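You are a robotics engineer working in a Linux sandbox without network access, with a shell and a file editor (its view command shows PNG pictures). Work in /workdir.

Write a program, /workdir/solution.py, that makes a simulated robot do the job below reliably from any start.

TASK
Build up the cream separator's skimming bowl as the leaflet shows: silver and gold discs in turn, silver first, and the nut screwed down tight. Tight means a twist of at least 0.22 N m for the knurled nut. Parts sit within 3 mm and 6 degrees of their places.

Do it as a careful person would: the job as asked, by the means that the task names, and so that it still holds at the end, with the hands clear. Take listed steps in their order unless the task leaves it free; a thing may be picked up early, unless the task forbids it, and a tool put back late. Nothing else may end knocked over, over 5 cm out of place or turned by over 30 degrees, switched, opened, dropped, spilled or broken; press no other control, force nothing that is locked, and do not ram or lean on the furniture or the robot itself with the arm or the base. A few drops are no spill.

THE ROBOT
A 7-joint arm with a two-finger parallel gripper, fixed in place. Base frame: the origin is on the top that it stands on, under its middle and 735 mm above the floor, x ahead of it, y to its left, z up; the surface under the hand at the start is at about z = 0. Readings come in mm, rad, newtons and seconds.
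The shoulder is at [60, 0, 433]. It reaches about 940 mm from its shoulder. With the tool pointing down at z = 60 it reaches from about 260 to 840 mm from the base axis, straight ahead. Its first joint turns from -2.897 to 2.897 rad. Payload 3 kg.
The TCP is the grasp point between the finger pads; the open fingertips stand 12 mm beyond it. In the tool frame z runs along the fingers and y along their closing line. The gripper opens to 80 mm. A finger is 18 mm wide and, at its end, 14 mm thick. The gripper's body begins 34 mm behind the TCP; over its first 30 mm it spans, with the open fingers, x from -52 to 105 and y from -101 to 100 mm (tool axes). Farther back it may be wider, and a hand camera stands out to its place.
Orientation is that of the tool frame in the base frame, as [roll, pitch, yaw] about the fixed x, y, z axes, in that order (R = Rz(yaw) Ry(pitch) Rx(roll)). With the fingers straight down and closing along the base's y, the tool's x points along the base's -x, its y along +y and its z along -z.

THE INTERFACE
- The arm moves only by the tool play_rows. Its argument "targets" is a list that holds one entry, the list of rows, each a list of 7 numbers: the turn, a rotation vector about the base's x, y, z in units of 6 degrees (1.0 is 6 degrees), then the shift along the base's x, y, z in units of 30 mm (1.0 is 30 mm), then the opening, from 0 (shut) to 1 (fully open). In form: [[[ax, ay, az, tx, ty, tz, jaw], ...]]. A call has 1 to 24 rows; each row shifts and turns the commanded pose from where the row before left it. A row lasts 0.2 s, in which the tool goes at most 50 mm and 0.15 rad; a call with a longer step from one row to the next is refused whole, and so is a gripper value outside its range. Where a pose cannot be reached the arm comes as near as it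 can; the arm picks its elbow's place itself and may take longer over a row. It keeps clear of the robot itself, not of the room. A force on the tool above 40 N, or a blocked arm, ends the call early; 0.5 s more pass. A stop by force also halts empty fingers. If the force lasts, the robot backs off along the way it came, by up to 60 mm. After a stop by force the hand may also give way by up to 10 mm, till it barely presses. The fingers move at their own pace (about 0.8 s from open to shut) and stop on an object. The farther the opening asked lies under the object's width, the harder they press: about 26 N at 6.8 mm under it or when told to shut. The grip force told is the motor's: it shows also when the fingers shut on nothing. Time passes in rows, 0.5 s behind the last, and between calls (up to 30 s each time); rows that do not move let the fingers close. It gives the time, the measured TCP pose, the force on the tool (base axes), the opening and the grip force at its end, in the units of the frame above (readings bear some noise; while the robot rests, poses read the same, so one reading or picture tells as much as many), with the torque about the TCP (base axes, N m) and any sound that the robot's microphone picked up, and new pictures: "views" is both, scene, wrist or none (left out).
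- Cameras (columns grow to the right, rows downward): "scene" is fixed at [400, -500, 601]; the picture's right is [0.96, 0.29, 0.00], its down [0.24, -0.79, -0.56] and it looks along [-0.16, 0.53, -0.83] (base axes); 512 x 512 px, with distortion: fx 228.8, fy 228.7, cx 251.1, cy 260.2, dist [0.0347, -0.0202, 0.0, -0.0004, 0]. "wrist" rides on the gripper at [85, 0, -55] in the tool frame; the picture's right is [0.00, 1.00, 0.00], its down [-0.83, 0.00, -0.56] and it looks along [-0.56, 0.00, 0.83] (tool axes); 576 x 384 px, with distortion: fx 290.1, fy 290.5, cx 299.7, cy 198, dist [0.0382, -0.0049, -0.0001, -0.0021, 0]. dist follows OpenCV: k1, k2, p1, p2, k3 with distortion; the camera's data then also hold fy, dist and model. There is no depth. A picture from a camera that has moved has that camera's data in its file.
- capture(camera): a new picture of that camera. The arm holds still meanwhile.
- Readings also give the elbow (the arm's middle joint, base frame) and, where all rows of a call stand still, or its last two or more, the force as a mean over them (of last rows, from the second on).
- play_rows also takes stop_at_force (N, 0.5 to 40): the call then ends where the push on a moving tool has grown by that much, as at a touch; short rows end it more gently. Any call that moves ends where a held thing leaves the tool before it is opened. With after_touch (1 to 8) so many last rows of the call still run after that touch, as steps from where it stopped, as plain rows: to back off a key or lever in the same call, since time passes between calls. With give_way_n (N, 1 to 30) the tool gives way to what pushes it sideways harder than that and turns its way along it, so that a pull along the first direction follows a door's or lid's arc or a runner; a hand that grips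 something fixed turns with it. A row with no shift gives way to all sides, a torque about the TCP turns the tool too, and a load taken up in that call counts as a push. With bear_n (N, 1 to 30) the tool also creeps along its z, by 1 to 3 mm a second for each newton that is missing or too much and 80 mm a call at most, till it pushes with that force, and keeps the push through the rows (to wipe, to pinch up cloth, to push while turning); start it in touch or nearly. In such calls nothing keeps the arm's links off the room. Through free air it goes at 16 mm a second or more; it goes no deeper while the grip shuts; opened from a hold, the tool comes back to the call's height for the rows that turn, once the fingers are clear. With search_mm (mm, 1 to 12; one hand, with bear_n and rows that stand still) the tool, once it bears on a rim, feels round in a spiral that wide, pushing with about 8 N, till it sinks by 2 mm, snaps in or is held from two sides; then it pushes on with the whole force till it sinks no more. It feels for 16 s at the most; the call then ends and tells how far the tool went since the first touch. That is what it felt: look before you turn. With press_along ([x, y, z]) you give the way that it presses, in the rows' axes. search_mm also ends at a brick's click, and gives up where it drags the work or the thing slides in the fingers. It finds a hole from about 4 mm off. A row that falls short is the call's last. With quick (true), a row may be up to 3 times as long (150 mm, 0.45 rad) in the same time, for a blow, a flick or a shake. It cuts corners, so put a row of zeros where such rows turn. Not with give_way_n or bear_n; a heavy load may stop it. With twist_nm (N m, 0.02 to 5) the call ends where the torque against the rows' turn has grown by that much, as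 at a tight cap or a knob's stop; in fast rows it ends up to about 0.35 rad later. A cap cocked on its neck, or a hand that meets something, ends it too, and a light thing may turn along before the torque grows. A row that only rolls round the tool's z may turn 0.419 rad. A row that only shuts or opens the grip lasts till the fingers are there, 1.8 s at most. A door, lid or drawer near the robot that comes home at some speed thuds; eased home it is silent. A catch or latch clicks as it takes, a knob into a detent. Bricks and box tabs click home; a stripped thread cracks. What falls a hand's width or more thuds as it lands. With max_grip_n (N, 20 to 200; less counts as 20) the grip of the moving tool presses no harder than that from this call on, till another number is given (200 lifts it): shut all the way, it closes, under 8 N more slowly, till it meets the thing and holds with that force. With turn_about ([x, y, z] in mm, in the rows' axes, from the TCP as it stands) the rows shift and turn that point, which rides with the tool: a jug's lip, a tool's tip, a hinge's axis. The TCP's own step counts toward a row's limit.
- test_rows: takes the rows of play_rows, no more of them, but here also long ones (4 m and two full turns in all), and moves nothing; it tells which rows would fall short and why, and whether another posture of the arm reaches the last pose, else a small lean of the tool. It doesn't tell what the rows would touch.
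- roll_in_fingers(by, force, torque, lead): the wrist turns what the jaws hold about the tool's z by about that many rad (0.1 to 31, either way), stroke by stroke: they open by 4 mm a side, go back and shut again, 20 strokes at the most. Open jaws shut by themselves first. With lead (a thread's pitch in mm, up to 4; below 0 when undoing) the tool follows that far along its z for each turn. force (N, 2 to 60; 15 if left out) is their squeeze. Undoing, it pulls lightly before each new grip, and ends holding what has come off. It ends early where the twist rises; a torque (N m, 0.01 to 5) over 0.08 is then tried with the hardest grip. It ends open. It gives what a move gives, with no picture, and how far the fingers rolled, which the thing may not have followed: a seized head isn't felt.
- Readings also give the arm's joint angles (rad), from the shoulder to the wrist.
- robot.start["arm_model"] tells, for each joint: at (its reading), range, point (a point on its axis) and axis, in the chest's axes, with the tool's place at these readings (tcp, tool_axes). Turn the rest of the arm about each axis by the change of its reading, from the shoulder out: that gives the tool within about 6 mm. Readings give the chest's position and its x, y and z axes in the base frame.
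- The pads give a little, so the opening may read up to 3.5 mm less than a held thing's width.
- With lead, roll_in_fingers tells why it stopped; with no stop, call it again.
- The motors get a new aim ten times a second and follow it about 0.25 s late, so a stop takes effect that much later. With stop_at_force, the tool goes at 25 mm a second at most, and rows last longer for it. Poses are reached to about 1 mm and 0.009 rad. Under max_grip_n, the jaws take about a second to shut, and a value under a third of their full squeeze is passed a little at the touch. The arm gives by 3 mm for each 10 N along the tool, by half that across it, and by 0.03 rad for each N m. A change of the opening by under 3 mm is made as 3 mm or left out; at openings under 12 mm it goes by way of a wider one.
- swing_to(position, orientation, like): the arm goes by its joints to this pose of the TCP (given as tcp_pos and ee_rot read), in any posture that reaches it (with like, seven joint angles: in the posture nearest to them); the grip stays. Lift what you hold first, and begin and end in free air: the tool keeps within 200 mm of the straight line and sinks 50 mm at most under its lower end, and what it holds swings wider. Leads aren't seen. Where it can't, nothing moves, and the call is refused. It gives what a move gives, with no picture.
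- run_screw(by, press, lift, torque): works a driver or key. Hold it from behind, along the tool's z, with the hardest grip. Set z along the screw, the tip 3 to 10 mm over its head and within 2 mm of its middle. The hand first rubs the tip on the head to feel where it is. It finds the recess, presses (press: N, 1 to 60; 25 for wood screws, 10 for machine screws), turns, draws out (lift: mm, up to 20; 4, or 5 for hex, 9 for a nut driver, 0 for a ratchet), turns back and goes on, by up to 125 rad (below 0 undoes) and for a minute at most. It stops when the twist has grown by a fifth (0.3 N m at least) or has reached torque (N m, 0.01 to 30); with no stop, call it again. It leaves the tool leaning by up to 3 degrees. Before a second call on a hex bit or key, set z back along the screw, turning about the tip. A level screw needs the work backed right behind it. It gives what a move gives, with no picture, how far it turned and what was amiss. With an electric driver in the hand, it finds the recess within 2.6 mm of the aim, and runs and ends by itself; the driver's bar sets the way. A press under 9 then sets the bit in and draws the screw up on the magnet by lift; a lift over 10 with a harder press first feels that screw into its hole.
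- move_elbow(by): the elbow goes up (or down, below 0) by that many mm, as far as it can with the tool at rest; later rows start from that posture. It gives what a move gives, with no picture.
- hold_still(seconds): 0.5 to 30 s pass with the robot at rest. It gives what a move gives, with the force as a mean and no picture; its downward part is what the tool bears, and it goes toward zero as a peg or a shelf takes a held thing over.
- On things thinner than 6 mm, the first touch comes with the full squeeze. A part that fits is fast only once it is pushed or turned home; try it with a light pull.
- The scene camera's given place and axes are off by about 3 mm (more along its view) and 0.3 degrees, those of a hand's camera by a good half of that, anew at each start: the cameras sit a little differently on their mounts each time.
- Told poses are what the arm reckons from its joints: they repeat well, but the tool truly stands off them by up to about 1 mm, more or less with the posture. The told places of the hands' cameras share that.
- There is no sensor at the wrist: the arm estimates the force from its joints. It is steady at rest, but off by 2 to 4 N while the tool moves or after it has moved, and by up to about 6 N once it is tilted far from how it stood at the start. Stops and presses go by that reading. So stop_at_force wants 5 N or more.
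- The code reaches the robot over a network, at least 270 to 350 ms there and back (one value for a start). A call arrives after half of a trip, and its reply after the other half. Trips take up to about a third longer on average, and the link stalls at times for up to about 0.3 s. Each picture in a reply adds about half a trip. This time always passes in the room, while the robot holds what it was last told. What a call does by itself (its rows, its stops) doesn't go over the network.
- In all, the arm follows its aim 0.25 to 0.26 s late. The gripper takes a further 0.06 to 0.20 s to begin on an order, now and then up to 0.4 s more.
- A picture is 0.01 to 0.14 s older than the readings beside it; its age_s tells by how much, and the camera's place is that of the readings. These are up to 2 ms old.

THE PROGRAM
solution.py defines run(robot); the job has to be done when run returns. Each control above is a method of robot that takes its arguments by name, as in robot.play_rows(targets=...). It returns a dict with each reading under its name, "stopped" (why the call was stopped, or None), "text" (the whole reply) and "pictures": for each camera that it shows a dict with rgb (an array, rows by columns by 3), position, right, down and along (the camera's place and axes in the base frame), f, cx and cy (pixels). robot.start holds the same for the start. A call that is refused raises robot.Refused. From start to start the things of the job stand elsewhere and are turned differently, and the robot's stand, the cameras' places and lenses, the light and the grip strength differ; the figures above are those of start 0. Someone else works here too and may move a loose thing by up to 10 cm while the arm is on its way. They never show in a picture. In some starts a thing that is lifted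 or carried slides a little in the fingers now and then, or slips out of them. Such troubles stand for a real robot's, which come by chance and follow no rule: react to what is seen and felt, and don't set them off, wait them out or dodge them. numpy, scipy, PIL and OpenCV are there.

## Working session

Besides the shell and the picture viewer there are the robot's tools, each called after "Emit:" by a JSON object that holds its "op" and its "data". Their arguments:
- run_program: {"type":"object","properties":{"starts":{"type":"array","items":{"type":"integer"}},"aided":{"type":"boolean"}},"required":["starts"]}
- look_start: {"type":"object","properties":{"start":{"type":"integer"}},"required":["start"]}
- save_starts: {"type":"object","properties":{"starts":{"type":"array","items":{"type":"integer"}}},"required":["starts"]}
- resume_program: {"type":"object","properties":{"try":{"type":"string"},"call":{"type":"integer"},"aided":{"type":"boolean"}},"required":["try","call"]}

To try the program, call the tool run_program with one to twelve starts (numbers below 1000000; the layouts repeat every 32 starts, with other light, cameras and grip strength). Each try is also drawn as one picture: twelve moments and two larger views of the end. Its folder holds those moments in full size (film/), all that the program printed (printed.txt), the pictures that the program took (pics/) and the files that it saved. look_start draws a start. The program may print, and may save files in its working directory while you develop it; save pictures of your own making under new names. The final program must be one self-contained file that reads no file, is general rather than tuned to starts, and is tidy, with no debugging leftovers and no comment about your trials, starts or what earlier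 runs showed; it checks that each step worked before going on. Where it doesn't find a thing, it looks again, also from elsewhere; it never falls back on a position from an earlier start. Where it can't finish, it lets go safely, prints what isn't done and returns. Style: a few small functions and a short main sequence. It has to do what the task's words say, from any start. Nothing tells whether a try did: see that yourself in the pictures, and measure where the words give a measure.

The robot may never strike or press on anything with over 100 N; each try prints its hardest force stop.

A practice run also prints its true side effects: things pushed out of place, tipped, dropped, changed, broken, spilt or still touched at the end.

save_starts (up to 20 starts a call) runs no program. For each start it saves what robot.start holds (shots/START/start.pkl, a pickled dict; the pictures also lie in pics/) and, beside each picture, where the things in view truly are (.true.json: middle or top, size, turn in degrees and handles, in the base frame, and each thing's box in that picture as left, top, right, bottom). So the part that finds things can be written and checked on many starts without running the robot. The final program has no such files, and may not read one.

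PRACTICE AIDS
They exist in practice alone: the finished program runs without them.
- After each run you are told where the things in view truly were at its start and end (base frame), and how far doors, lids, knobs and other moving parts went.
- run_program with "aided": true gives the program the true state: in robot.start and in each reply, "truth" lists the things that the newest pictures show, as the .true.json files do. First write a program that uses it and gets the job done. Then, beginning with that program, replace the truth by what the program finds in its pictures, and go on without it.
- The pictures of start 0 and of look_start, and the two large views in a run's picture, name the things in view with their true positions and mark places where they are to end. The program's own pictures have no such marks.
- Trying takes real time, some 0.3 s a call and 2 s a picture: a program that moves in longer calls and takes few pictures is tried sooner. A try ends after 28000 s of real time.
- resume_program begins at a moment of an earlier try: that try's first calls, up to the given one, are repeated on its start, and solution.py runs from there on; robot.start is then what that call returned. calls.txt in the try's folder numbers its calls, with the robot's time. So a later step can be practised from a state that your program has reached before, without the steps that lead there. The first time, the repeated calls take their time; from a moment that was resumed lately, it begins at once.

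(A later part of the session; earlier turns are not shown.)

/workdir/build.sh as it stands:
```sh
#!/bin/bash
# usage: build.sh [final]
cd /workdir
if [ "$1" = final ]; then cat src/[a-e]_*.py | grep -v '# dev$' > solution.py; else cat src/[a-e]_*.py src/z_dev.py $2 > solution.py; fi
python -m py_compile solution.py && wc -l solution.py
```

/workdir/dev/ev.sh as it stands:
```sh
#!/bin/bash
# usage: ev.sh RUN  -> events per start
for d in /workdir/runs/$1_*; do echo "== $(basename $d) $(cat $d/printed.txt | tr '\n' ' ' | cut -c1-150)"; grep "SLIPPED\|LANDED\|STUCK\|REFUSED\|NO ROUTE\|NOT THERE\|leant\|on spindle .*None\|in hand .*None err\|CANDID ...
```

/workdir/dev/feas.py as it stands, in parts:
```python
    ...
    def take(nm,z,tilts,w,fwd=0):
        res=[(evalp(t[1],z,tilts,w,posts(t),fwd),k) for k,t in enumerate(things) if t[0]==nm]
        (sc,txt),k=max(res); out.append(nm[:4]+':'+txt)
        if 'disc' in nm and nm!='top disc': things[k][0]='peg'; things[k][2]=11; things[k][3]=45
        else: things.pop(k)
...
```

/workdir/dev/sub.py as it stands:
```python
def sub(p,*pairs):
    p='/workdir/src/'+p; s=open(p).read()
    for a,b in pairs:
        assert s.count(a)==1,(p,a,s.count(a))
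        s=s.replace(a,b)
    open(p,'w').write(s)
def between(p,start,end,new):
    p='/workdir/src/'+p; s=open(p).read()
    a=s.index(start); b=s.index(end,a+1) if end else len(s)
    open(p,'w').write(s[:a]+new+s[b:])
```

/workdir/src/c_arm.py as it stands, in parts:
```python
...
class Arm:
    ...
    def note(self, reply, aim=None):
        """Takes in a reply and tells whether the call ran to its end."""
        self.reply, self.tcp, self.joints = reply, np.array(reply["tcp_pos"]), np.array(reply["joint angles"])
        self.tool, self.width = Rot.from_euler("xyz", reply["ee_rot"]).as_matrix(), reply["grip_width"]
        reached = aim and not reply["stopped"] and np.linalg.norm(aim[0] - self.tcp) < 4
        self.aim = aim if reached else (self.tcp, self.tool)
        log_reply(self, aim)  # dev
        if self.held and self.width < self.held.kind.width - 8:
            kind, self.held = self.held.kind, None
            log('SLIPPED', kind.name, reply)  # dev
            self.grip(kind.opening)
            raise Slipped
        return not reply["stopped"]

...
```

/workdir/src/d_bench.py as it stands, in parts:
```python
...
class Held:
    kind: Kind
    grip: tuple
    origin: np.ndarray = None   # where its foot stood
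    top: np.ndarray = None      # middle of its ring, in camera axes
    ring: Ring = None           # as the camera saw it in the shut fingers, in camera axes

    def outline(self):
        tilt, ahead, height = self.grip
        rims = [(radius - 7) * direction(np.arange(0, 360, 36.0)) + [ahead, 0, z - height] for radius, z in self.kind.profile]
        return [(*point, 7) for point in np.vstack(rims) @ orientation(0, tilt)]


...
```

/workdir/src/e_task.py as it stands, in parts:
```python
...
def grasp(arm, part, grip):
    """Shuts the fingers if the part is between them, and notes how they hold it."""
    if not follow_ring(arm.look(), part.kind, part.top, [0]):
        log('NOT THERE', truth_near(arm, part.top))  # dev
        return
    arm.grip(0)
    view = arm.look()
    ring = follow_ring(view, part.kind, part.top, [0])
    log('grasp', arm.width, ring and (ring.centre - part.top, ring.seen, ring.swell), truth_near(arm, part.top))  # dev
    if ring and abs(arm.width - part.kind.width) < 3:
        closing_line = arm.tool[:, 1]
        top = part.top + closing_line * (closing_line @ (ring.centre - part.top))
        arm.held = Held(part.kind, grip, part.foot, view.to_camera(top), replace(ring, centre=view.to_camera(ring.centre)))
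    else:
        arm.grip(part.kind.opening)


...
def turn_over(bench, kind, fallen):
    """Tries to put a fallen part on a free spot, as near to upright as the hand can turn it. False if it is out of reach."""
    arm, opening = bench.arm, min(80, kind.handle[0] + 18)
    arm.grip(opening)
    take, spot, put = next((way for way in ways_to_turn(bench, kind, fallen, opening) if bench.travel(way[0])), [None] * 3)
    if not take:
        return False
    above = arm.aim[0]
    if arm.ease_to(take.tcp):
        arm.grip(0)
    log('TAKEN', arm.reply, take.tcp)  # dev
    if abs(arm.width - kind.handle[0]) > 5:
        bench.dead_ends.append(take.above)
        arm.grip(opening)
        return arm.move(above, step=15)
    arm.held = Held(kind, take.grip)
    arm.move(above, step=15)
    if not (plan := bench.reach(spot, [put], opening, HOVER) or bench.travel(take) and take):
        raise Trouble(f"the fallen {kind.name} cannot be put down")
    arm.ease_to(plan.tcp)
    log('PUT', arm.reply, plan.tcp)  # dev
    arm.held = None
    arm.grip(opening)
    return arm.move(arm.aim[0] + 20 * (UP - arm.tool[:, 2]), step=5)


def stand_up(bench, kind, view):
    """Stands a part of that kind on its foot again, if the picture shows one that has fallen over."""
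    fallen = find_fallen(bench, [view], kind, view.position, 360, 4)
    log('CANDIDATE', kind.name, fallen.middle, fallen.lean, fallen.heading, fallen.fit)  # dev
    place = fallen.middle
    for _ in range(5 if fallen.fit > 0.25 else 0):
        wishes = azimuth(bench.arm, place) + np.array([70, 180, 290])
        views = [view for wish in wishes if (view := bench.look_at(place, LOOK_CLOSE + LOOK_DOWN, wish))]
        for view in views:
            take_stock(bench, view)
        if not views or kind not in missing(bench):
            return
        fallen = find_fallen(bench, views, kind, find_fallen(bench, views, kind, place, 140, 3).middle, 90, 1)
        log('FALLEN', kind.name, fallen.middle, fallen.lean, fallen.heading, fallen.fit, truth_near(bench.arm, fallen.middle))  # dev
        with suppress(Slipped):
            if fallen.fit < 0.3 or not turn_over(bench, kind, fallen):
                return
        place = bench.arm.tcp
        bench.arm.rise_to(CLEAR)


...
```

View /workdir/tmp/a.png

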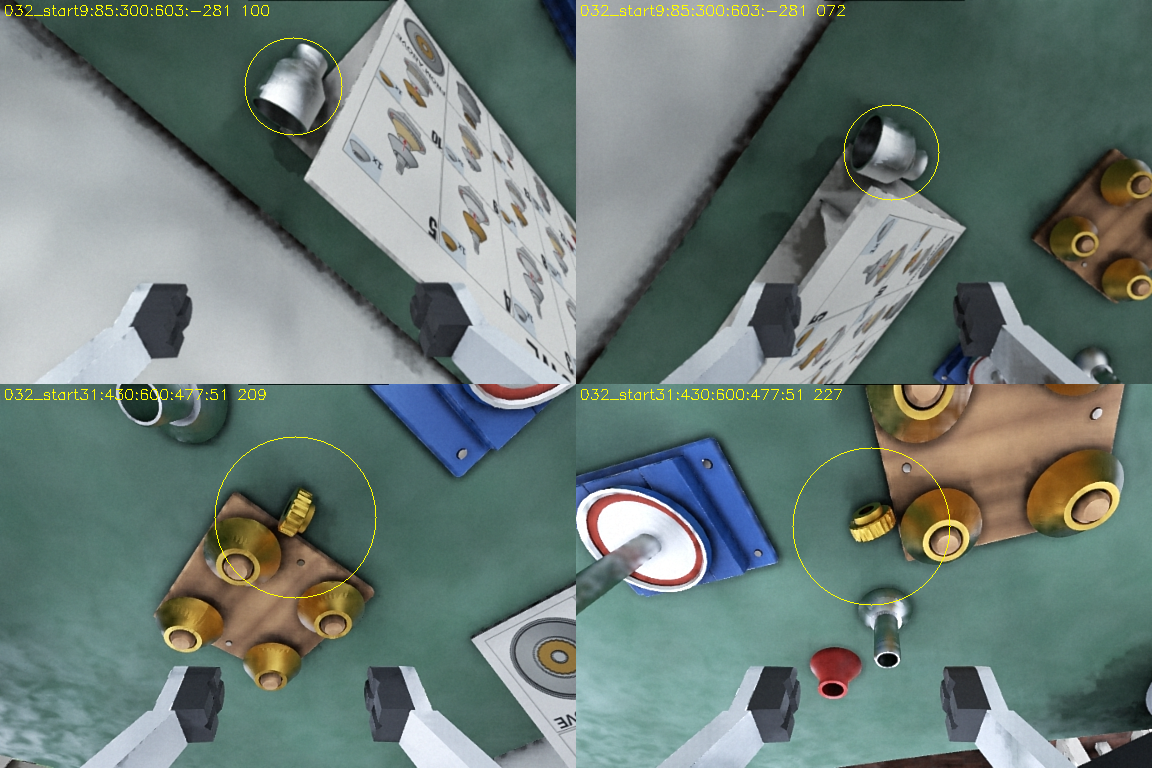

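```bash
cd /workdir && python - <<'EOF'
exec(open('dev/sub.py').read())
sub('d_bench.py',('''    grip: tuple
    origin: np.ndarray = None ''','''    grip: tuple
    width: float
    origin: np.ndarray = None '''))
sub('c_arm.py',("self.width < self.held.kind.width - 8","self.width < self.held.width - 8"))
sub('e_task.py',("Held(part.kind, grip, part.foot,","Held(part.kind, grip, arm.width, part.foot,"),
("    if abs(arm.width - kind.handle[0]) > 5:\n","    if not 10 < arm.width < opening - 4:\n"),
("Held(kind, take.grip)","Held(kind, take.grip, arm.width)"),
("            if fallen.fit < 0.3 or not turn_over(bench, kind, fallen):\n","            if fallen.fit < 0.3 or not (turn_over(bench, kind, fallen) or turn_over(bench, kind, replace(fallen, lean=0))):\n"))
EOF
./build.sh; cp -r src bak/src_033; cd dev; python t_feas.py
```

```text
1075 solution.py
0:000000000100 1:000000000004 2:000003030000 3:000000000000 4:000000000100 5:000000000404 6:000000000000 7:000000000000 8:000000000000 9:000000000000 10:000000000000 11:000000000000 12:000000000000 13:100000000000 14:000000000000 15:000000000030 16:000000000000 17:000000000000 18:000000000000 19:000000020000 20:000000000010 21:000000000000 22:000000000001 23:000000000000 24:000000000000 25:000000000002 26:000000030005 27:100000000110 28:000000000000 29:000000000000 30:000000000001 31:000000030001
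```

Emit:
{"op": "run_program", "data": {"starts": [3,5,26,27,12,22,6,7,10,11,13,14], "aided": true}}

```text
start 3: the program ran to its end; ended at 707 s after 274 calls; force stops 0; side effects: none; picture: runs/033_start3/film.png
truly, at the start (base frame, mm): milk distributor middle [294.0, 653.0, 32.0], turned 2.0 degrees; silver disc middle [285.0, 525.0, 36.0], turned -90.0 degrees; silver disc middle [375.0, 525.0, 36.0], turned -90.0 degrees; silver disc middle [285.0, 435.0, 36.0], turned -90.0 degrees; silver disc middle [375.0, 435.0, 36.0], turned -90.0 degrees; gold disc middle [285.0, 25.0, 36.0], turned -90.0 degrees; gold disc middle [375.0, 25.0, 36.0], turned -90.0 degrees; gold disc middle [285.0, -65.0, 36.0], turned -90.0 degrees; gold disc middle [375.0, -65.0, 36.0], turned -90.0 degrees; top disc middle [107.0, 322.0, 16.0], turned -44.0 degrees; bowl hood middle [511.0, 458.0, 38.0], turned -169.0 degrees; knurled nut middle [488.0, 41.0, 9.0], turned -68.0 degrees; bowl bottom middle [330.0, 230.0, 66.0], turned -90.0 degrees; skimming bowl leaflet middle [641.0, 162.0, 133.0], turned -91.0 degrees
truly, at the end (base frame, mm): bowl hood middle [330.0, 230.0, 70.0], turned -177.0 degrees; knurled nut middle [330.0, 230.0, 117.0], turned -42.0 degrees; bowl bottom middle [330.0, 230.0, 66.0], turned -91.0 degrees; skimming bowl leaflet middle [641.0, 162.0, 133.0], turned -91.0 degrees
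The bowl is built up and its nut is tight.
end t 706.5

start 5: the program ran to its end; ended at 1105 s after 439 calls; force stops 0; side effects: none; picture: runs/033_start5/film.png
truly, at the start (base frame, mm): milk distributor middle [456.0, 149.0, 32.0], turned -116.0 degrees; silver disc middle [643.0, 240.0, 36.0], turned -135.0 degrees; silver disc middle [707.0, 177.0, 36.0], turned -135.0 degrees; silver disc middle [580.0, 177.0, 36.0], turned -135.0 degrees; silver disc middle [643.0, 113.0, 36.0], turned -135.0 degrees; gold disc middle [290.0, -113.0, 36.0], turned -135.0 degrees; gold disc middle [354.0, -177.0, 36.0], turned -135.0 degrees; gold disc middle [226.0, -177.0, 36.0], turned -135.0 degrees; gold disc middle [290.0, -240.0, 36.0], turned -135.0 degrees; top disc middle [285.0, 65.0, 16.0], turned -55.0 degrees; bowl hood middle [623.0, -18.0, 38.0], turned 111.0 degrees; knurled nut middle [126.0, -188.0, 9.0], turned -96.0 degrees; bowl bottom middle [467.0, 0.0, 66.0], turned -135.0 degrees; skimming bowl leaflet middle [696.0, -213.0, 133.0], turned -137.0 degrees
truly, at the end (base frame, mm): bowl hood middle [467.0, 0.0, 70.0], turned 117.0 degrees; knurled nut middle [197.0, -150.0, 16.0], turned -23.0 degrees; bowl bottom middle [467.0, 0.0, 66.0], turned -135.0 degrees
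Stopped: a nut is not to be found, or cannot be stood up. Not done: nut, tightening
end t 1104.8

start 26: the program ran to its end; ended at 773 s after 274 calls; force stops 0; side effects: none; picture: runs/033_start26/film.png
truly, at the start (base frame, mm): milk distributor middle [334.0, 396.0, 32.0], turned -151.0 degrees; silver disc middle [714.0, 523.0, 36.0], turned -135.0 degrees; silver disc middle [778.0, 460.0, 36.0], turned -135.0 degrees; silver disc middle [650.0, 460.0, 36.0], turned -135.0 degrees; silver disc middle [714.0, 396.0, 36.0], turned -135.0 degrees; gold disc middle [361.0, 170.0, 36.0], turned -135.0 degrees; gold disc middle [424.0, 106.0, 36.0], turned -135.0 degrees; gold disc middle [297.0, 106.0, 36.0], turned -135.0 degrees; gold disc middle [361.0, 42.0, 36.0], turned -135.0 degrees; top disc middle [504.0, 526.0, 16.0], turned -113.0 degrees; bowl hood middle [667.0, 242.0, 38.0], turned -174.0 degrees; knurled nut middle [535.0, -77.0, 9.0], turned 46.0 degrees
truly, at the end (base frame, mm): bowl hood middle [537.0, 284.0, 70.0], turned -168.0 degrees; knurled nut middle [537.0, 283.0, 117.0], turned 74.0 degrees; bowl bottom middle [537.0, 283.0, 66.0], turned -136.0 degrees; skimming bowl leaflet middle [793.0, 98.0, 133.0], turned -139.0 degrees
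The bowl is built up and its nut is tight.
end t 772.4

start 27: the program ran to its end; ended at 737 s after 272 calls; force stops 0; side effects: none; picture: runs/033_start27/film.png
truly, at the start (base frame, mm): milk distributor middle [280.0, 519.0, 32.0], turned -1.0 degrees; silver disc middle [285.0, 425.0, 36.0], turned -90.0 degrees; silver disc middle [375.0, 425.0, 36.0], turned -90.0 degrees; silver disc middle [285.0, 335.0, 36.0], turned -90.0 degrees; silver disc middle [375.0, 335.0, 36.0], turned -90.0 degrees; gold disc middle [285.0, -75.0, 36.0], turned -90.0 degrees; gold disc middle [375.0, -75.0, 36.0], turned -90.0 degrees; gold disc middle [285.0, -165.0, 36.0], turned -90.0 degrees; gold disc middle [375.0, -165.0, 36.0], turned -90.0 degrees; top disc middle [352.0, 241.0, 16.0], turned -141.0 degrees; bowl hood middle [466.0, 132.0, 38.0], turned -19.0 degrees; knurled nut middle [445.0, -23.0, 9.0], turned 86.0 degrees; skimming bowl leaflet middle [632.0, 50.0, 133.0], turned -91.0 degrees; bowl bottom middle [330.0, 130.0, 66.0], turned -90.0 degrees
truly, at the end (base frame, mm): bowl hood middle [330.0, 130.0, 70.0], turned -88.0 degrees; knurled nut middle [330.0, 130.0, 117.0], turned 99.0 degrees; bowl bottom middle [330.0, 130.0, 66.0], turned -91.0 degrees; skimming bowl leaflet middle [632.0, 50.0, 133.0], turned -91.0 degrees
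The bowl is built up and its nut is tight.
end t 736.6

start 12: the program ran to its end; ended at 720 s after 283 calls; force stops 0; side effects: none; picture: runs/033_start12/film.png
truly, at the start (base frame, mm): milk distributor middle [104.0, 467.0, 32.0], turned -138.0 degrees; silver disc middle [285.0, 725.0, 36.0], turned -90.0 degrees; silver disc middle [375.0, 725.0, 36.0], turned -90.0 degrees; silver disc middle [285.0, 635.0, 36.0], turned -90.0 degrees; silver disc middle [375.0, 635.0, 36.0], turned -90.0 degrees; gold disc middle [285.0, 225.0, 36.0], turned -90.0 degrees; gold disc middle [375.0, 225.0, 36.0], turned -90.0 degrees; gold disc middle [285.0, 135.0, 36.0], turned -90.0 degrees; gold disc middle [375.0, 135.0, 36.0], turned -90.0 degrees; top disc middle [458.0, 362.0, 16.0], turned 87.0 degrees; bowl hood middle [177.0, 609.0, 38.0], turned -92.0 degrees; knurled nut middle [223.0, 321.0, 9.0], turned -48.0 degrees
truly, at the end (base frame, mm): bowl hood middle [330.0, 430.0, 70.0], turned -118.0 degrees; knurled nut middle [330.0, 430.0, 117.0], turned -68.0 degrees; bowl bottom middle [330.0, 430.0, 66.0], turned -91.0 degrees; skimming bowl leaflet middle [631.0, 363.0, 133.0], turned -90.0 degrees
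The bowl is built up and its nut is tight.
end t 720.0

start 22: the program ran to its end; ended at 703 s after 277 calls; force stops 1, the hardest at 40 N; side effects: none; picture: runs/033_start22/film.png
truly, at the start (base frame, mm): milk distributor middle [82.0, 714.0, 32.0], turned 2.0 degrees; silver disc middle [185.0, 725.0, 36.0], turned -90.0 degrees; silver disc middle [275.0, 725.0, 36.0], turned -90.0 degrees; silver disc middle [185.0, 635.0, 36.0], turned -90.0 degrees; silver disc middle [275.0, 635.0, 36.0], turned -90.0 degrees; gold disc middle [185.0, 225.0, 36.0], turned -90.0 degrees; gold disc middle [275.0, 225.0, 36.0], turned -90.0 degrees; gold disc middle [185.0, 135.0, 36.0], turned -90.0 degrees; gold disc middle [275.0, 135.0, 36.0], turned -90.0 degrees; top disc middle [440.0, 159.0, 16.0], turned -67.0 degrees; bowl hood middle [344.0, 357.0, 38.0], turned 132.0 degrees; knurled nut middle [151.0, 292.0, 9.0], turned -85.0 degrees; bowl bottom middle [230.0, 430.0, 66.0], turned -90.0 degrees
truly, at the end (base frame, mm): bowl hood middle [230.0, 430.0, 70.0], turned 145.0 degrees; knurled nut middle [230.0, 430.0, 117.0], turned -70.0 degrees; bowl bottom middle [230.0, 430.0, 66.0], turned -91.0 degrees; skimming bowl leaflet middle [543.0, 487.0, 133.0], turned -96.0 degrees
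The bowl is built up and its nut is tight.
end t 702.9

start 6: the program ran to its end; ended at 712 s after 273 calls; force stops 0; side effects: none; picture: runs/033_start6/film.png
truly, at the start (base frame, mm): milk distributor middle [202.0, 525.0, 32.0], turned 130.0 degrees; silver disc middle [285.0, 775.0, 36.0], turned -90.0 degrees; silver disc middle [375.0, 775.0, 36.0], turned -90.0 degrees; silver disc middle [285.0, 685.0, 36.0], turned -90.0 degrees; silver disc middle [375.0, 685.0, 36.0], turned -90.0 degrees; gold disc middle [285.0, 275.0, 36.0], turned -90.0 degrees; gold disc middle [375.0, 275.0, 36.0], turned -90.0 degrees; gold disc middle [285.0, 185.0, 36.0], turned -90.0 degrees; gold disc middle [375.0, 185.0, 36.0], turned -90.0 degrees; top disc middle [427.0, 546.0, 16.0], turned 77.0 degrees; bowl hood middle [216.0, 379.0, 38.0], turned 146.0 degrees; knurled nut middle [482.0, 378.0, 9.0], turned -159.0 degrees; bowl bottom middle [330.0, 480.0, 66.0], turned -90.0 degrees
truly, at the end (base frame, mm): bowl hood middle [330.0, 480.0, 70.0], turned 137.0 degrees; knurled nut middle [330.0, 480.0, 117.0], turned -147.0 degrees; bowl bottom middle [330.0, 480.0, 66.0], turned -91.0 degrees; skimming bowl leaflet middle [666.0, 492.0, 133.0], turned -90.0 degrees
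The bowl is built up and its nut is tight.
end t 711.5

start 7: the program ran to its end; ended at 884 s after 345 calls; force stops 0; side effects: none; picture: runs/033_start7/film.png
truly, at the start (base frame, mm): milk distributor middle [266.0, 751.0, 32.0], turned 170.0 degrees; silver disc middle [285.0, 625.0, 36.0], turned -90.0 degrees; silver disc middle [375.0, 625.0, 36.0], turned -90.0 degrees; silver disc middle [285.0, 535.0, 36.0], turned -90.0 degrees; silver disc middle [375.0, 535.0, 36.0], turned -90.0 degrees; gold disc middle [285.0, 125.0, 36.0], turned -90.0 degrees; gold disc middle [375.0, 125.0, 36.0], turned -90.0 degrees; gold disc middle [285.0, 35.0, 36.0], turned -90.0 degrees; gold disc middle [375.0, 35.0, 36.0], turned -90.0 degrees; top disc middle [450.0, 277.0, 16.0], turned 146.0 degrees; bowl hood middle [470.0, 509.0, 38.0], turned 72.0 degrees; knurled nut middle [439.0, 376.0, 9.0], turned -54.0 degrees; bowl bottom middle [330.0, 330.0, 66.0], turned -90.0 degrees
truly, at the end (base frame, mm): bowl hood middle [330.0, 329.0, 70.0], turned 70.0 degrees; knurled nut middle [330.0, 330.0, 117.0], turned -80.0 degrees; bowl bottom middle [330.0, 330.0, 66.0], turned -91.0 degrees; skimming bowl leaflet middle [653.0, 358.0, 133.0], turned -88.0 degrees
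The bowl is built up and its nut is tight.
end t 884.1

start 10: the program ran to its end; ended at 749 s after 279 calls; force stops 0; side effects: none; picture: runs/033_start10/film.png
truly, at the start (base frame, mm): milk distributor middle [338.0, 583.0, 32.0], turned -16.0 degrees; silver disc middle [185.0, 775.0, 36.0], turned -90.0 degrees; silver disc middle [275.0, 775.0, 36.0], turned -90.0 degrees; silver disc middle [185.0, 685.0, 36.0], turned -90.0 degrees; silver disc middle [275.0, 685.0, 36.0], turned -90.0 degrees; gold disc middle [185.0, 275.0, 36.0], turned -90.0 degrees; gold disc middle [275.0, 275.0, 36.0], turned -90.0 degrees; gold disc middle [185.0, 185.0, 36.0], turned -90.0 degrees; gold disc middle [275.0, 185.0, 36.0], turned -90.0 degrees; top disc middle [91.0, 551.0, 16.0], turned 148.0 degrees; bowl hood middle [90.0, 444.0, 38.0], turned 114.0 degrees; knurled nut middle [263.0, 363.0, 9.0], turned 29.0 degrees; bowl bottom middle [230.0, 480.0, 66.0], turned -90.0 degrees; skimming bowl leaflet middle [522.0, 589.0, 133.0], turned -101.0 degrees
truly, at the end (base frame, mm): bowl hood middle [231.0, 480.0, 70.0], turned 100.0 degrees; knurled nut middle [230.0, 480.0, 117.0], turned 27.0 degrees; bowl bottom middle [230.0, 480.0, 66.0], turned -91.0 degrees; skimming bowl leaflet middle [522.0, 589.0, 133.0], turned -101.0 degrees
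The bowl is built up and its nut is tight.
end t 748.6

start 11: the program ran to its end; ended at 722 s after 271 calls; force stops 0; side effects: none; picture: runs/033_start11/film.png
truly, at the start (base frame, mm): milk distributor middle [408.0, 383.0, 32.0], turned 83.0 degrees; silver disc middle [285.0, 775.0, 36.0], turned -90.0 degrees; silver disc middle [375.0, 775.0, 36.0], turned -90.0 degrees; silver disc middle [285.0, 685.0, 36.0], turned -90.0 degrees; silver disc middle [375.0, 685.0, 36.0], turned -90.0 degrees; gold disc middle [285.0, 275.0, 36.0], turned -90.0 degrees; gold disc middle [375.0, 275.0, 36.0], turned -90.0 degrees; gold disc middle [285.0, 185.0, 36.0], turned -90.0 degrees; gold disc middle [375.0, 185.0, 36.0], turned -90.0 degrees; top disc middle [196.0, 527.0, 16.0], turned -108.0 degrees; bowl hood middle [125.0, 788.0, 38.0], turned 129.0 degrees; knurled nut middle [432.0, 83.0, 9.0], turned 110.0 degrees; bowl bottom middle [330.0, 480.0, 66.0], turned -90.0 degrees
truly, at the end (base frame, mm): bowl hood middle [330.0, 480.0, 70.0], turned 46.0 degrees; knurled nut middle [330.0, 480.0, 117.0], turned 146.0 degrees; bowl bottom middle [330.0, 480.0, 66.0], turned -90.0 degrees; skimming bowl leaflet middle [646.0, 372.0, 133.0], turned -86.0 degrees
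The bowl is built up and its nut is tight.
end t 721.8

start 13: the program ran to its end; ended at 731 s after 278 calls; force stops 0; side effects: none; picture: runs/033_start13/film.png
truly, at the start (base frame, mm): milk distributor middle [498.0, 665.0, 32.0], turned 149.0 degrees; silver disc middle [235.0, 675.0, 36.0], turned -90.0 degrees; silver disc middle [325.0, 675.0, 36.0], turned -90.0 degrees; silver disc middle [235.0, 585.0, 36.0], turned -90.0 degrees; silver disc middle [325.0, 585.0, 36.0], turned -90.0 degrees; gold disc middle [235.0, 175.0, 36.0], turned -90.0 degrees; gold disc middle [325.0, 175.0, 36.0], turned -90.0 degrees; gold disc middle [235.0, 85.0, 36.0], turned -90.0 degrees; gold disc middle [325.0, 85.0, 36.0], turned -90.0 degrees; top disc middle [183.0, 493.0, 16.0], turned -77.0 degrees; bowl hood middle [431.0, 433.0, 38.0], turned 145.0 degrees; knurled nut middle [411.0, 76.0, 9.0], turned -3.0 degrees; bowl bottom middle [280.0, 380.0, 66.0], turned -90.0 degrees; skimming bowl leaflet middle [601.0, 341.0, 133.0], turned -91.0 degrees
truly, at the end (base frame, mm): bowl hood middle [281.0, 380.0, 70.0], turned 150.0 degrees; knurled nut middle [280.0, 380.0, 117.0], turned 31.0 degrees; bowl bottom middle [280.0, 380.0, 66.0], turned -91.0 degrees; skimming bowl leaflet middle [601.0, 341.0, 133.0], turned -91.0 degrees
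The bowl is built up and its nut is tight.
end t 731.0

start 14: the program ran to its end; ended at 728 s after 271 calls; force stops 0; side effects: none; picture: runs/033_start14/film.png
truly, at the start (base frame, mm): milk distributor middle [5.0, 390.0, 32.0], turned -85.0 degrees; silver disc middle [185.0, 775.0, 36.0], turned -90.0 degrees; silver disc middle [275.0, 775.0, 36.0], turned -90.0 degrees; silver disc middle [185.0, 685.0, 36.0], turned -90.0 degrees; silver disc middle [275.0, 685.0, 36.0], turned -90.0 degrees; gold disc middle [185.0, 275.0, 36.0], turned -90.0 degrees; gold disc middle [275.0, 275.0, 36.0], turned -90.0 degrees; gold disc middle [185.0, 185.0, 36.0], turned -90.0 degrees; gold disc middle [275.0, 185.0, 36.0], turned -90.0 degrees; top disc middle [229.0, 591.0, 16.0], turned -106.0 degrees; bowl hood middle [83.0, 620.0, 38.0], turned 56.0 degrees; knurled nut middle [112.0, 499.0, 9.0], turned 12.0 degrees; skimming bowl leaflet middle [464.0, 382.0, 133.0], turned -89.0 degrees; bowl bottom middle [230.0, 480.0, 66.0], turned -90.0 degrees
truly, at the end (base frame, mm): bowl hood middle [231.0, 480.0, 70.0], turned 43.0 degrees; knurled nut middle [230.0, 480.0, 117.0], turned -14.0 degrees; bowl bottom middle [230.0, 480.0, 66.0], turned -89.0 degrees; skimming bowl leaflet middle [464.0, 382.0, 133.0], turned -89.0 degrees
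The bowl is built up and its nut is tight.
end t 728.2
```

```bash
cd /workdir; dev/ev.sh 033 150 | grep -v "CANDIDATE.* 0\.[012][0-9]$" | grep -v "in hand" | sed 's/F\[[^]]*\]//' | head -70
```

```text
== 033_start10 The bowl is built up and its nut is tight. end t 748.6 
== 033_start11 The bowl is built up and its nut is tight. end t 721.8 
== 033_start12 The bowl is built up and its nut is tight. end t 720.0 
474 SLIPPED hood at [176.4, 608.4, 161.5]  w0.0 stopped in row 7: the held thing left the tool 
478 LANDED (((153.00 643.00 38.00) 0 (0.00 76.00)))
== 033_start13 The bowl is built up and its nut is tight. end t 731.0 
442 NOT THERE None
447 LANDED (((145.00 571.00 16.00) 0 (0.00 33.00)))
== 033_start14 The bowl is built up and its nut is tight. end t 728.2 
== 033_start22 The bowl is built up and its nut is tight. end t 702.9 
254 . at [234.5, 428.4, 59.9]  w57.4 stopped in row 6: the force on the tool passed its limit at 40 N (the readings are from after th
384 REFUSED [188.31 132.35 126.0] [0.43 0.24 0.0 2.94 0.98 0.77 -0.04] from [1.21 0.29 -0.01 2.52 0.01 0.33 -0.51]
385 LANDED (((230.00 430.00 64.00) 0 (54.00 75.00)) ((230.00 431.00 49.00) 0 (38.00 59.00)) ((185.00 135.00 36.00) 0 (26.00 46.00)) ((230.00 430.00 56
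== 033_start26 The bowl is built up and its nut is tight. end t 772.4 
350 STUCK gold disc at [542.7, 279.0, 75.1]  w56.7  
== 033_start27 The bowl is built up and its nut is tight. end t 736.6 
== 033_start3 The bowl is built up and its nut is tight. end t 706.5 
== 033_start5 Stopped: a nut is not to be found, or cannot be stood up. Not done: nut, tightening end t 1104.8 
492 NOT THERE None
496 LANDED (((574.00 -93.00 38.00) 0 (0.00 76.00)))
556 SLIPPED nut at [127.2, -188.7, 112.0]  w0.0 stopped in row 7: the held thing left the tool 
560 LANDED (((197.00 -150.00 16.00) 147 (-3.00 35.00)))
564 CANDIDATE nut [189.78 -153.18 16.7] 90 352 0.51
578 FALLEN nut [198.78 -152.18 7.0] 0 0 0.32 (knurled nut (197.00 -150.00 16.00) 147 (-3.00 35.00))
592 CANDIDATE nut [196.4 -146.73 16.7] 90 320 0.56
609 FALLEN nut [198.4 -151.73 7.0] 0 0 0.34 (knurled nut (197.00 -150.00 16.00) 147 (-3.00 35.00))
622 CANDIDATE nut [195.97 -148.1 16.7] 90 320 0.56
638 FALLEN nut [198.97 -151.1 7.0] 0 0 0.31 (knurled nut (197.00 -150.00 16.00) 147 (-3.00 35.00))
665 CANDIDATE nut [200.25 -141.22 16.7] 90 272 0.38
684 FALLEN nut [193.25 -144.22 16.7] 90 304 0.50 (knurled nut (197.00 -150.00 16.00) 147 (-3.00 35.00))
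698 CANDIDATE nut [195.64 -150.86 7.0] 0 0 0.52
714 FALLEN nut [191.64 -145.86 16.7] 90 320 0.53 (knurled nut (197.00 -150.00 16.00) 147 (-3.00 35.00))
742 CANDIDATE nut [195.17 -153.4 16.7] 90 144 0.59
756 FALLEN nut [198.17 -151.4 7.0] 0 0 0.33 (knurled nut (197.00 -150.00 16.00) 147 (-3.00 35.00))
772 CANDIDATE nut [196.06 -144.45 16.7] 90 288 0.35
787 FALLEN nut [198.06 -151.45 7.0] 0 0 0.31 (knurled nut (197.00 -150.00 16.00) 147 (-3.00 35.00))
807 CANDIDATE nut [193.66 -149.95 16.7] 90 336 0.49
823 FALLEN nut [197.66 -151.95 7.0] 0 0 0.32 (knurled nut (197.00 -150.00 16.00) 147 (-3.00 35.00))
857 CANDIDATE nut [195.97 -152.05 10.0] 180 0 0.57
872 FALLEN nut [198.97 -151.05 7.0] 0 0 0.32 (knurled nut (197.00 -150.00 16.00) 147 (-3.00 35.00))
930 CANDIDATE nut [197.43 -151.85 7.0] 0 0 0.45
946 FALLEN nut [198.43 -151.85 7.0] 0 0 0.32 (knurled nut (197.00 -150.00 16.00) 147 (-3.00 35.00))
973 CANDIDATE nut [196.19 -146.3 16.7] 90 160 0.43
992 FALLEN nut [191.19 -147.3 16.7] 90 328 0.51 (knurled nut (197.00 -150.00 16.00) 147 (-3.00 35.00))
992 WAY nut 90 -> 25 tilts -15 50 slant 0.38 [390.72 183.94 0.0]
1011 TAKEN at [196.5, -144.4, 28.4]  w51.0 stopped in row 6: the force on the tool changed by as much as was asked  [194.51 -145.89 
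1031 FALLEN nut [198.8 -151.5 7.0] 0 0 0.29 (knurled nut (197.00 -150.00 16.00) 147 (-3.00 35.00))
1044 CANDIDATE nut [195.74 -150.25 16.7] 90 320 0.72
1060 FALLEN nut [197.74 -152.25 7.0] 0 0 0.33 (knurled nut (197.00 -150.00 16.00) 147 (-3.00 35.00))
1090 CANDIDATE nut [195.59 -156.92 16.7] 90 176 0.35
1105 FALLEN nut [192.59 -145.92 16.7] 90 316 0.49 (knurled nut (197.00 -150.00 16.00) 147 (-3.00 35.00))
== 033_start6 The bowl is built up and its nut is tight. end t 711.5 
== 033_start7 The bowl is built up and its nut is tight. end t 884.1 
84 SLIPPED distributor at [268.4, 749.6, 110.2]  w0.0 stopped in row 4: the held thing left the tool 
88 LANDED (((268.00 751.00 32.00) 0 (0.00 64.00)))
539 SLIPPED nut at [439.4, 375.3, 86.1]  w7.0 stopped in row 6: the held thing left the tool 
544 LANDED (((484.00 414.00 9.00) 180 (0.00 17.00)))
554 LANDED (((484.00 414.00 9.00) 180 (0.00 17.00)))
563 LANDED (((484.00 414.00 9.00) 180 (0.00 17.00)))
566 CANDIDATE nut [483.6 412.05 10.0] 180 0 0.87
581 FALLEN nut [485.6 413.05 10.0] 180 0 0.83 (knurled nut (484.00 414.00 9.00) 180 (0.00 17.00))
591 WAY nut 180 -> 90 tilts -30 60 slant -0.00 [157.88 429.24 0.0]
603 TAKEN at [484.0, 409.4, 18.0]  w33.0   [484.07 409.35 16.93]
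608 SLIPPED nut at [516.2, 477.3, 224.3]  w0.0 the held thing left the tool ['heard: thud']
626 FALLEN nut [441.9 503.0 16.7] 90 148 0.71 (knurled nut (440.00 505.00 16.00) 90 (0.00 32.00))
636 WAY nut 90 -> 10 tilts -30 50 slant -0.26 [157.88 429.24 0.0]
651 TAKEN at [438.8, 506.5, 24.2]  w32.2   [439.46 506.64 23.39]
663 PUT at [160.2, 435.0, 14.8]  w32.2   [160.23 434.91 13.95]
```

```bash
cd /workdir; ls; wc -l src/*.py solution.py; cat build.sh; cat src/a_head.py
```

```text
__pycache__
bak
build.sh
dev
keep
pics
runs
shots
solution.py
src
start0
tmp
    70 src/a_head.py
   207 src/b_vision.py
   149 src/c_arm.py
   194 src/d_bench.py
   422 src/e_task.py
    33 src/z_dev.py
  1075 solution.py
  2150 total
#!/bin/bash
# usage: build.sh [final]
cd /workdir
if [ "$1" = final ]; then cat src/[a-e]_*.py | grep -v '# dev$' > solution.py; else cat src/[a-e]_*.py src/z_dev.py $2 > solution.py; fi
python -m py_compile solution.py && wc -l solution.py
"""Builds up the cream separator's skimming bowl and screws its nut down tight.

Lengths are in mm and places in the base frame. Every part is round and shows the
cameras a flat ring on its top, by which it is found, told apart and measured.
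"""
from collections import Counter
from contextlib import suppress
from dataclasses import dataclass, replace
from itertools import product

import cv2
import numpy as np
from scipy.ndimage import gaussian_filter1d, maximum_filter
from scipy.spatial.transform import Rotation as Rot


@dataclass(frozen=True)
class Kind:
    name: str
    colour: str
    ring: tuple         # inner and outer radius of the ring on top
    profile: tuple      # (radius, height) from the foot up
    width: float = 0    # where the fingers hold it
    grips: tuple = ()   # (tilt of the hand, axis ahead of the TCP, TCP above the foot)
    handle: tuple = ()  # width and height of the place to take it by when it has fallen over
    falls: tuple = ()   # leans at which it stays lying
    rights: tuple = ()  # leans from which it rocks back onto its foot

    @property
    def height(self):
        return self.profile[-1][1]

    @property
    def opening(self):
        return self.width + 15


def neck_grips(height):
    return ((0, 0, height),) + tuple((tilt, 0, height + 2.5) for tilt in (15, -15, 30, 45, 52.5))


DISTRIBUTOR = Kind("distributor", "white", (8.1, 10.1), ((27, 0), (15, 20), (10.8, 20), (10.8, 64)),
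                   21.6, neck_grips(60), (21.6, 40), (105,), (15, 35))
SILVER = Kind("silver disc", "white", (11.3, 15.5), ((29.3, 0), (23, 9), (15.5, 20)),
              57.3, ((45, 5, 5), (37.5, 8, 4), (37.5, 9, 7), (30, 14, 5), (45, 5, 14), (52.5, 4, 13.5)), (57.3, 0), (180,), (55, 62))
GOLD = replace(SILVER, name="gold disc", colour="yellow")
TOP_DISC = Kind("top disc", "red", (11.3, 15.5), ((29.3, 0), (15.5, 20), (15.5, 32.5)),
                29.1, neck_grips(34.5), (57.3, 0), (115, 180), (30, 42))
HOOD = Kind("hood", "white", (8.3, 20.2), ((35.5, 0), (35.5, 33), (24, 60), (20.2, 62), (20.2, 76)),
            40.5, neck_grips(74), (71, 18), (90, 114, 180), (15, 27))
NUT = Kind("nut", "yellow", (6.0, 16.5), ((11, 0), (11, 5.5), (16.7, 5.5), (16.7, 17)),
           32.7, neck_grips(15), (32.7, 7), (90, 180), (10, 25))
GASKET = Kind("gasket", "rubber", (30.9, 35.7), ((35.7, 32),))

# The leaflet's order, with the height at which each part's foot comes to rest.
STACK = [(DISTRIBUTOR, 32), *(((SILVER, GOLD)[i % 2], 35 + 3.85 * i) for i in range(8)),
         (TOP_DISC, 66), (HOOD, 32), (NUT, 119)]
DISCS = SILVER, GOLD
SPINDLE_TOP, BOWL_RIM, NUT_SEAT = 124, 36, 108
PITCH, TWIST = 1.75, 0.3    # of the nut; 0.22 N m counts as tight
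BOARD_DISTANCE, BOARD_TOP, PEG_SEAT = 250, 12, 26
UP = np.array([0.0, 0.0, 1.0])


class Trouble(Exception):
    """A step could not be done."""


class Slipped(Exception):
    """The part has left the fingers."""
```

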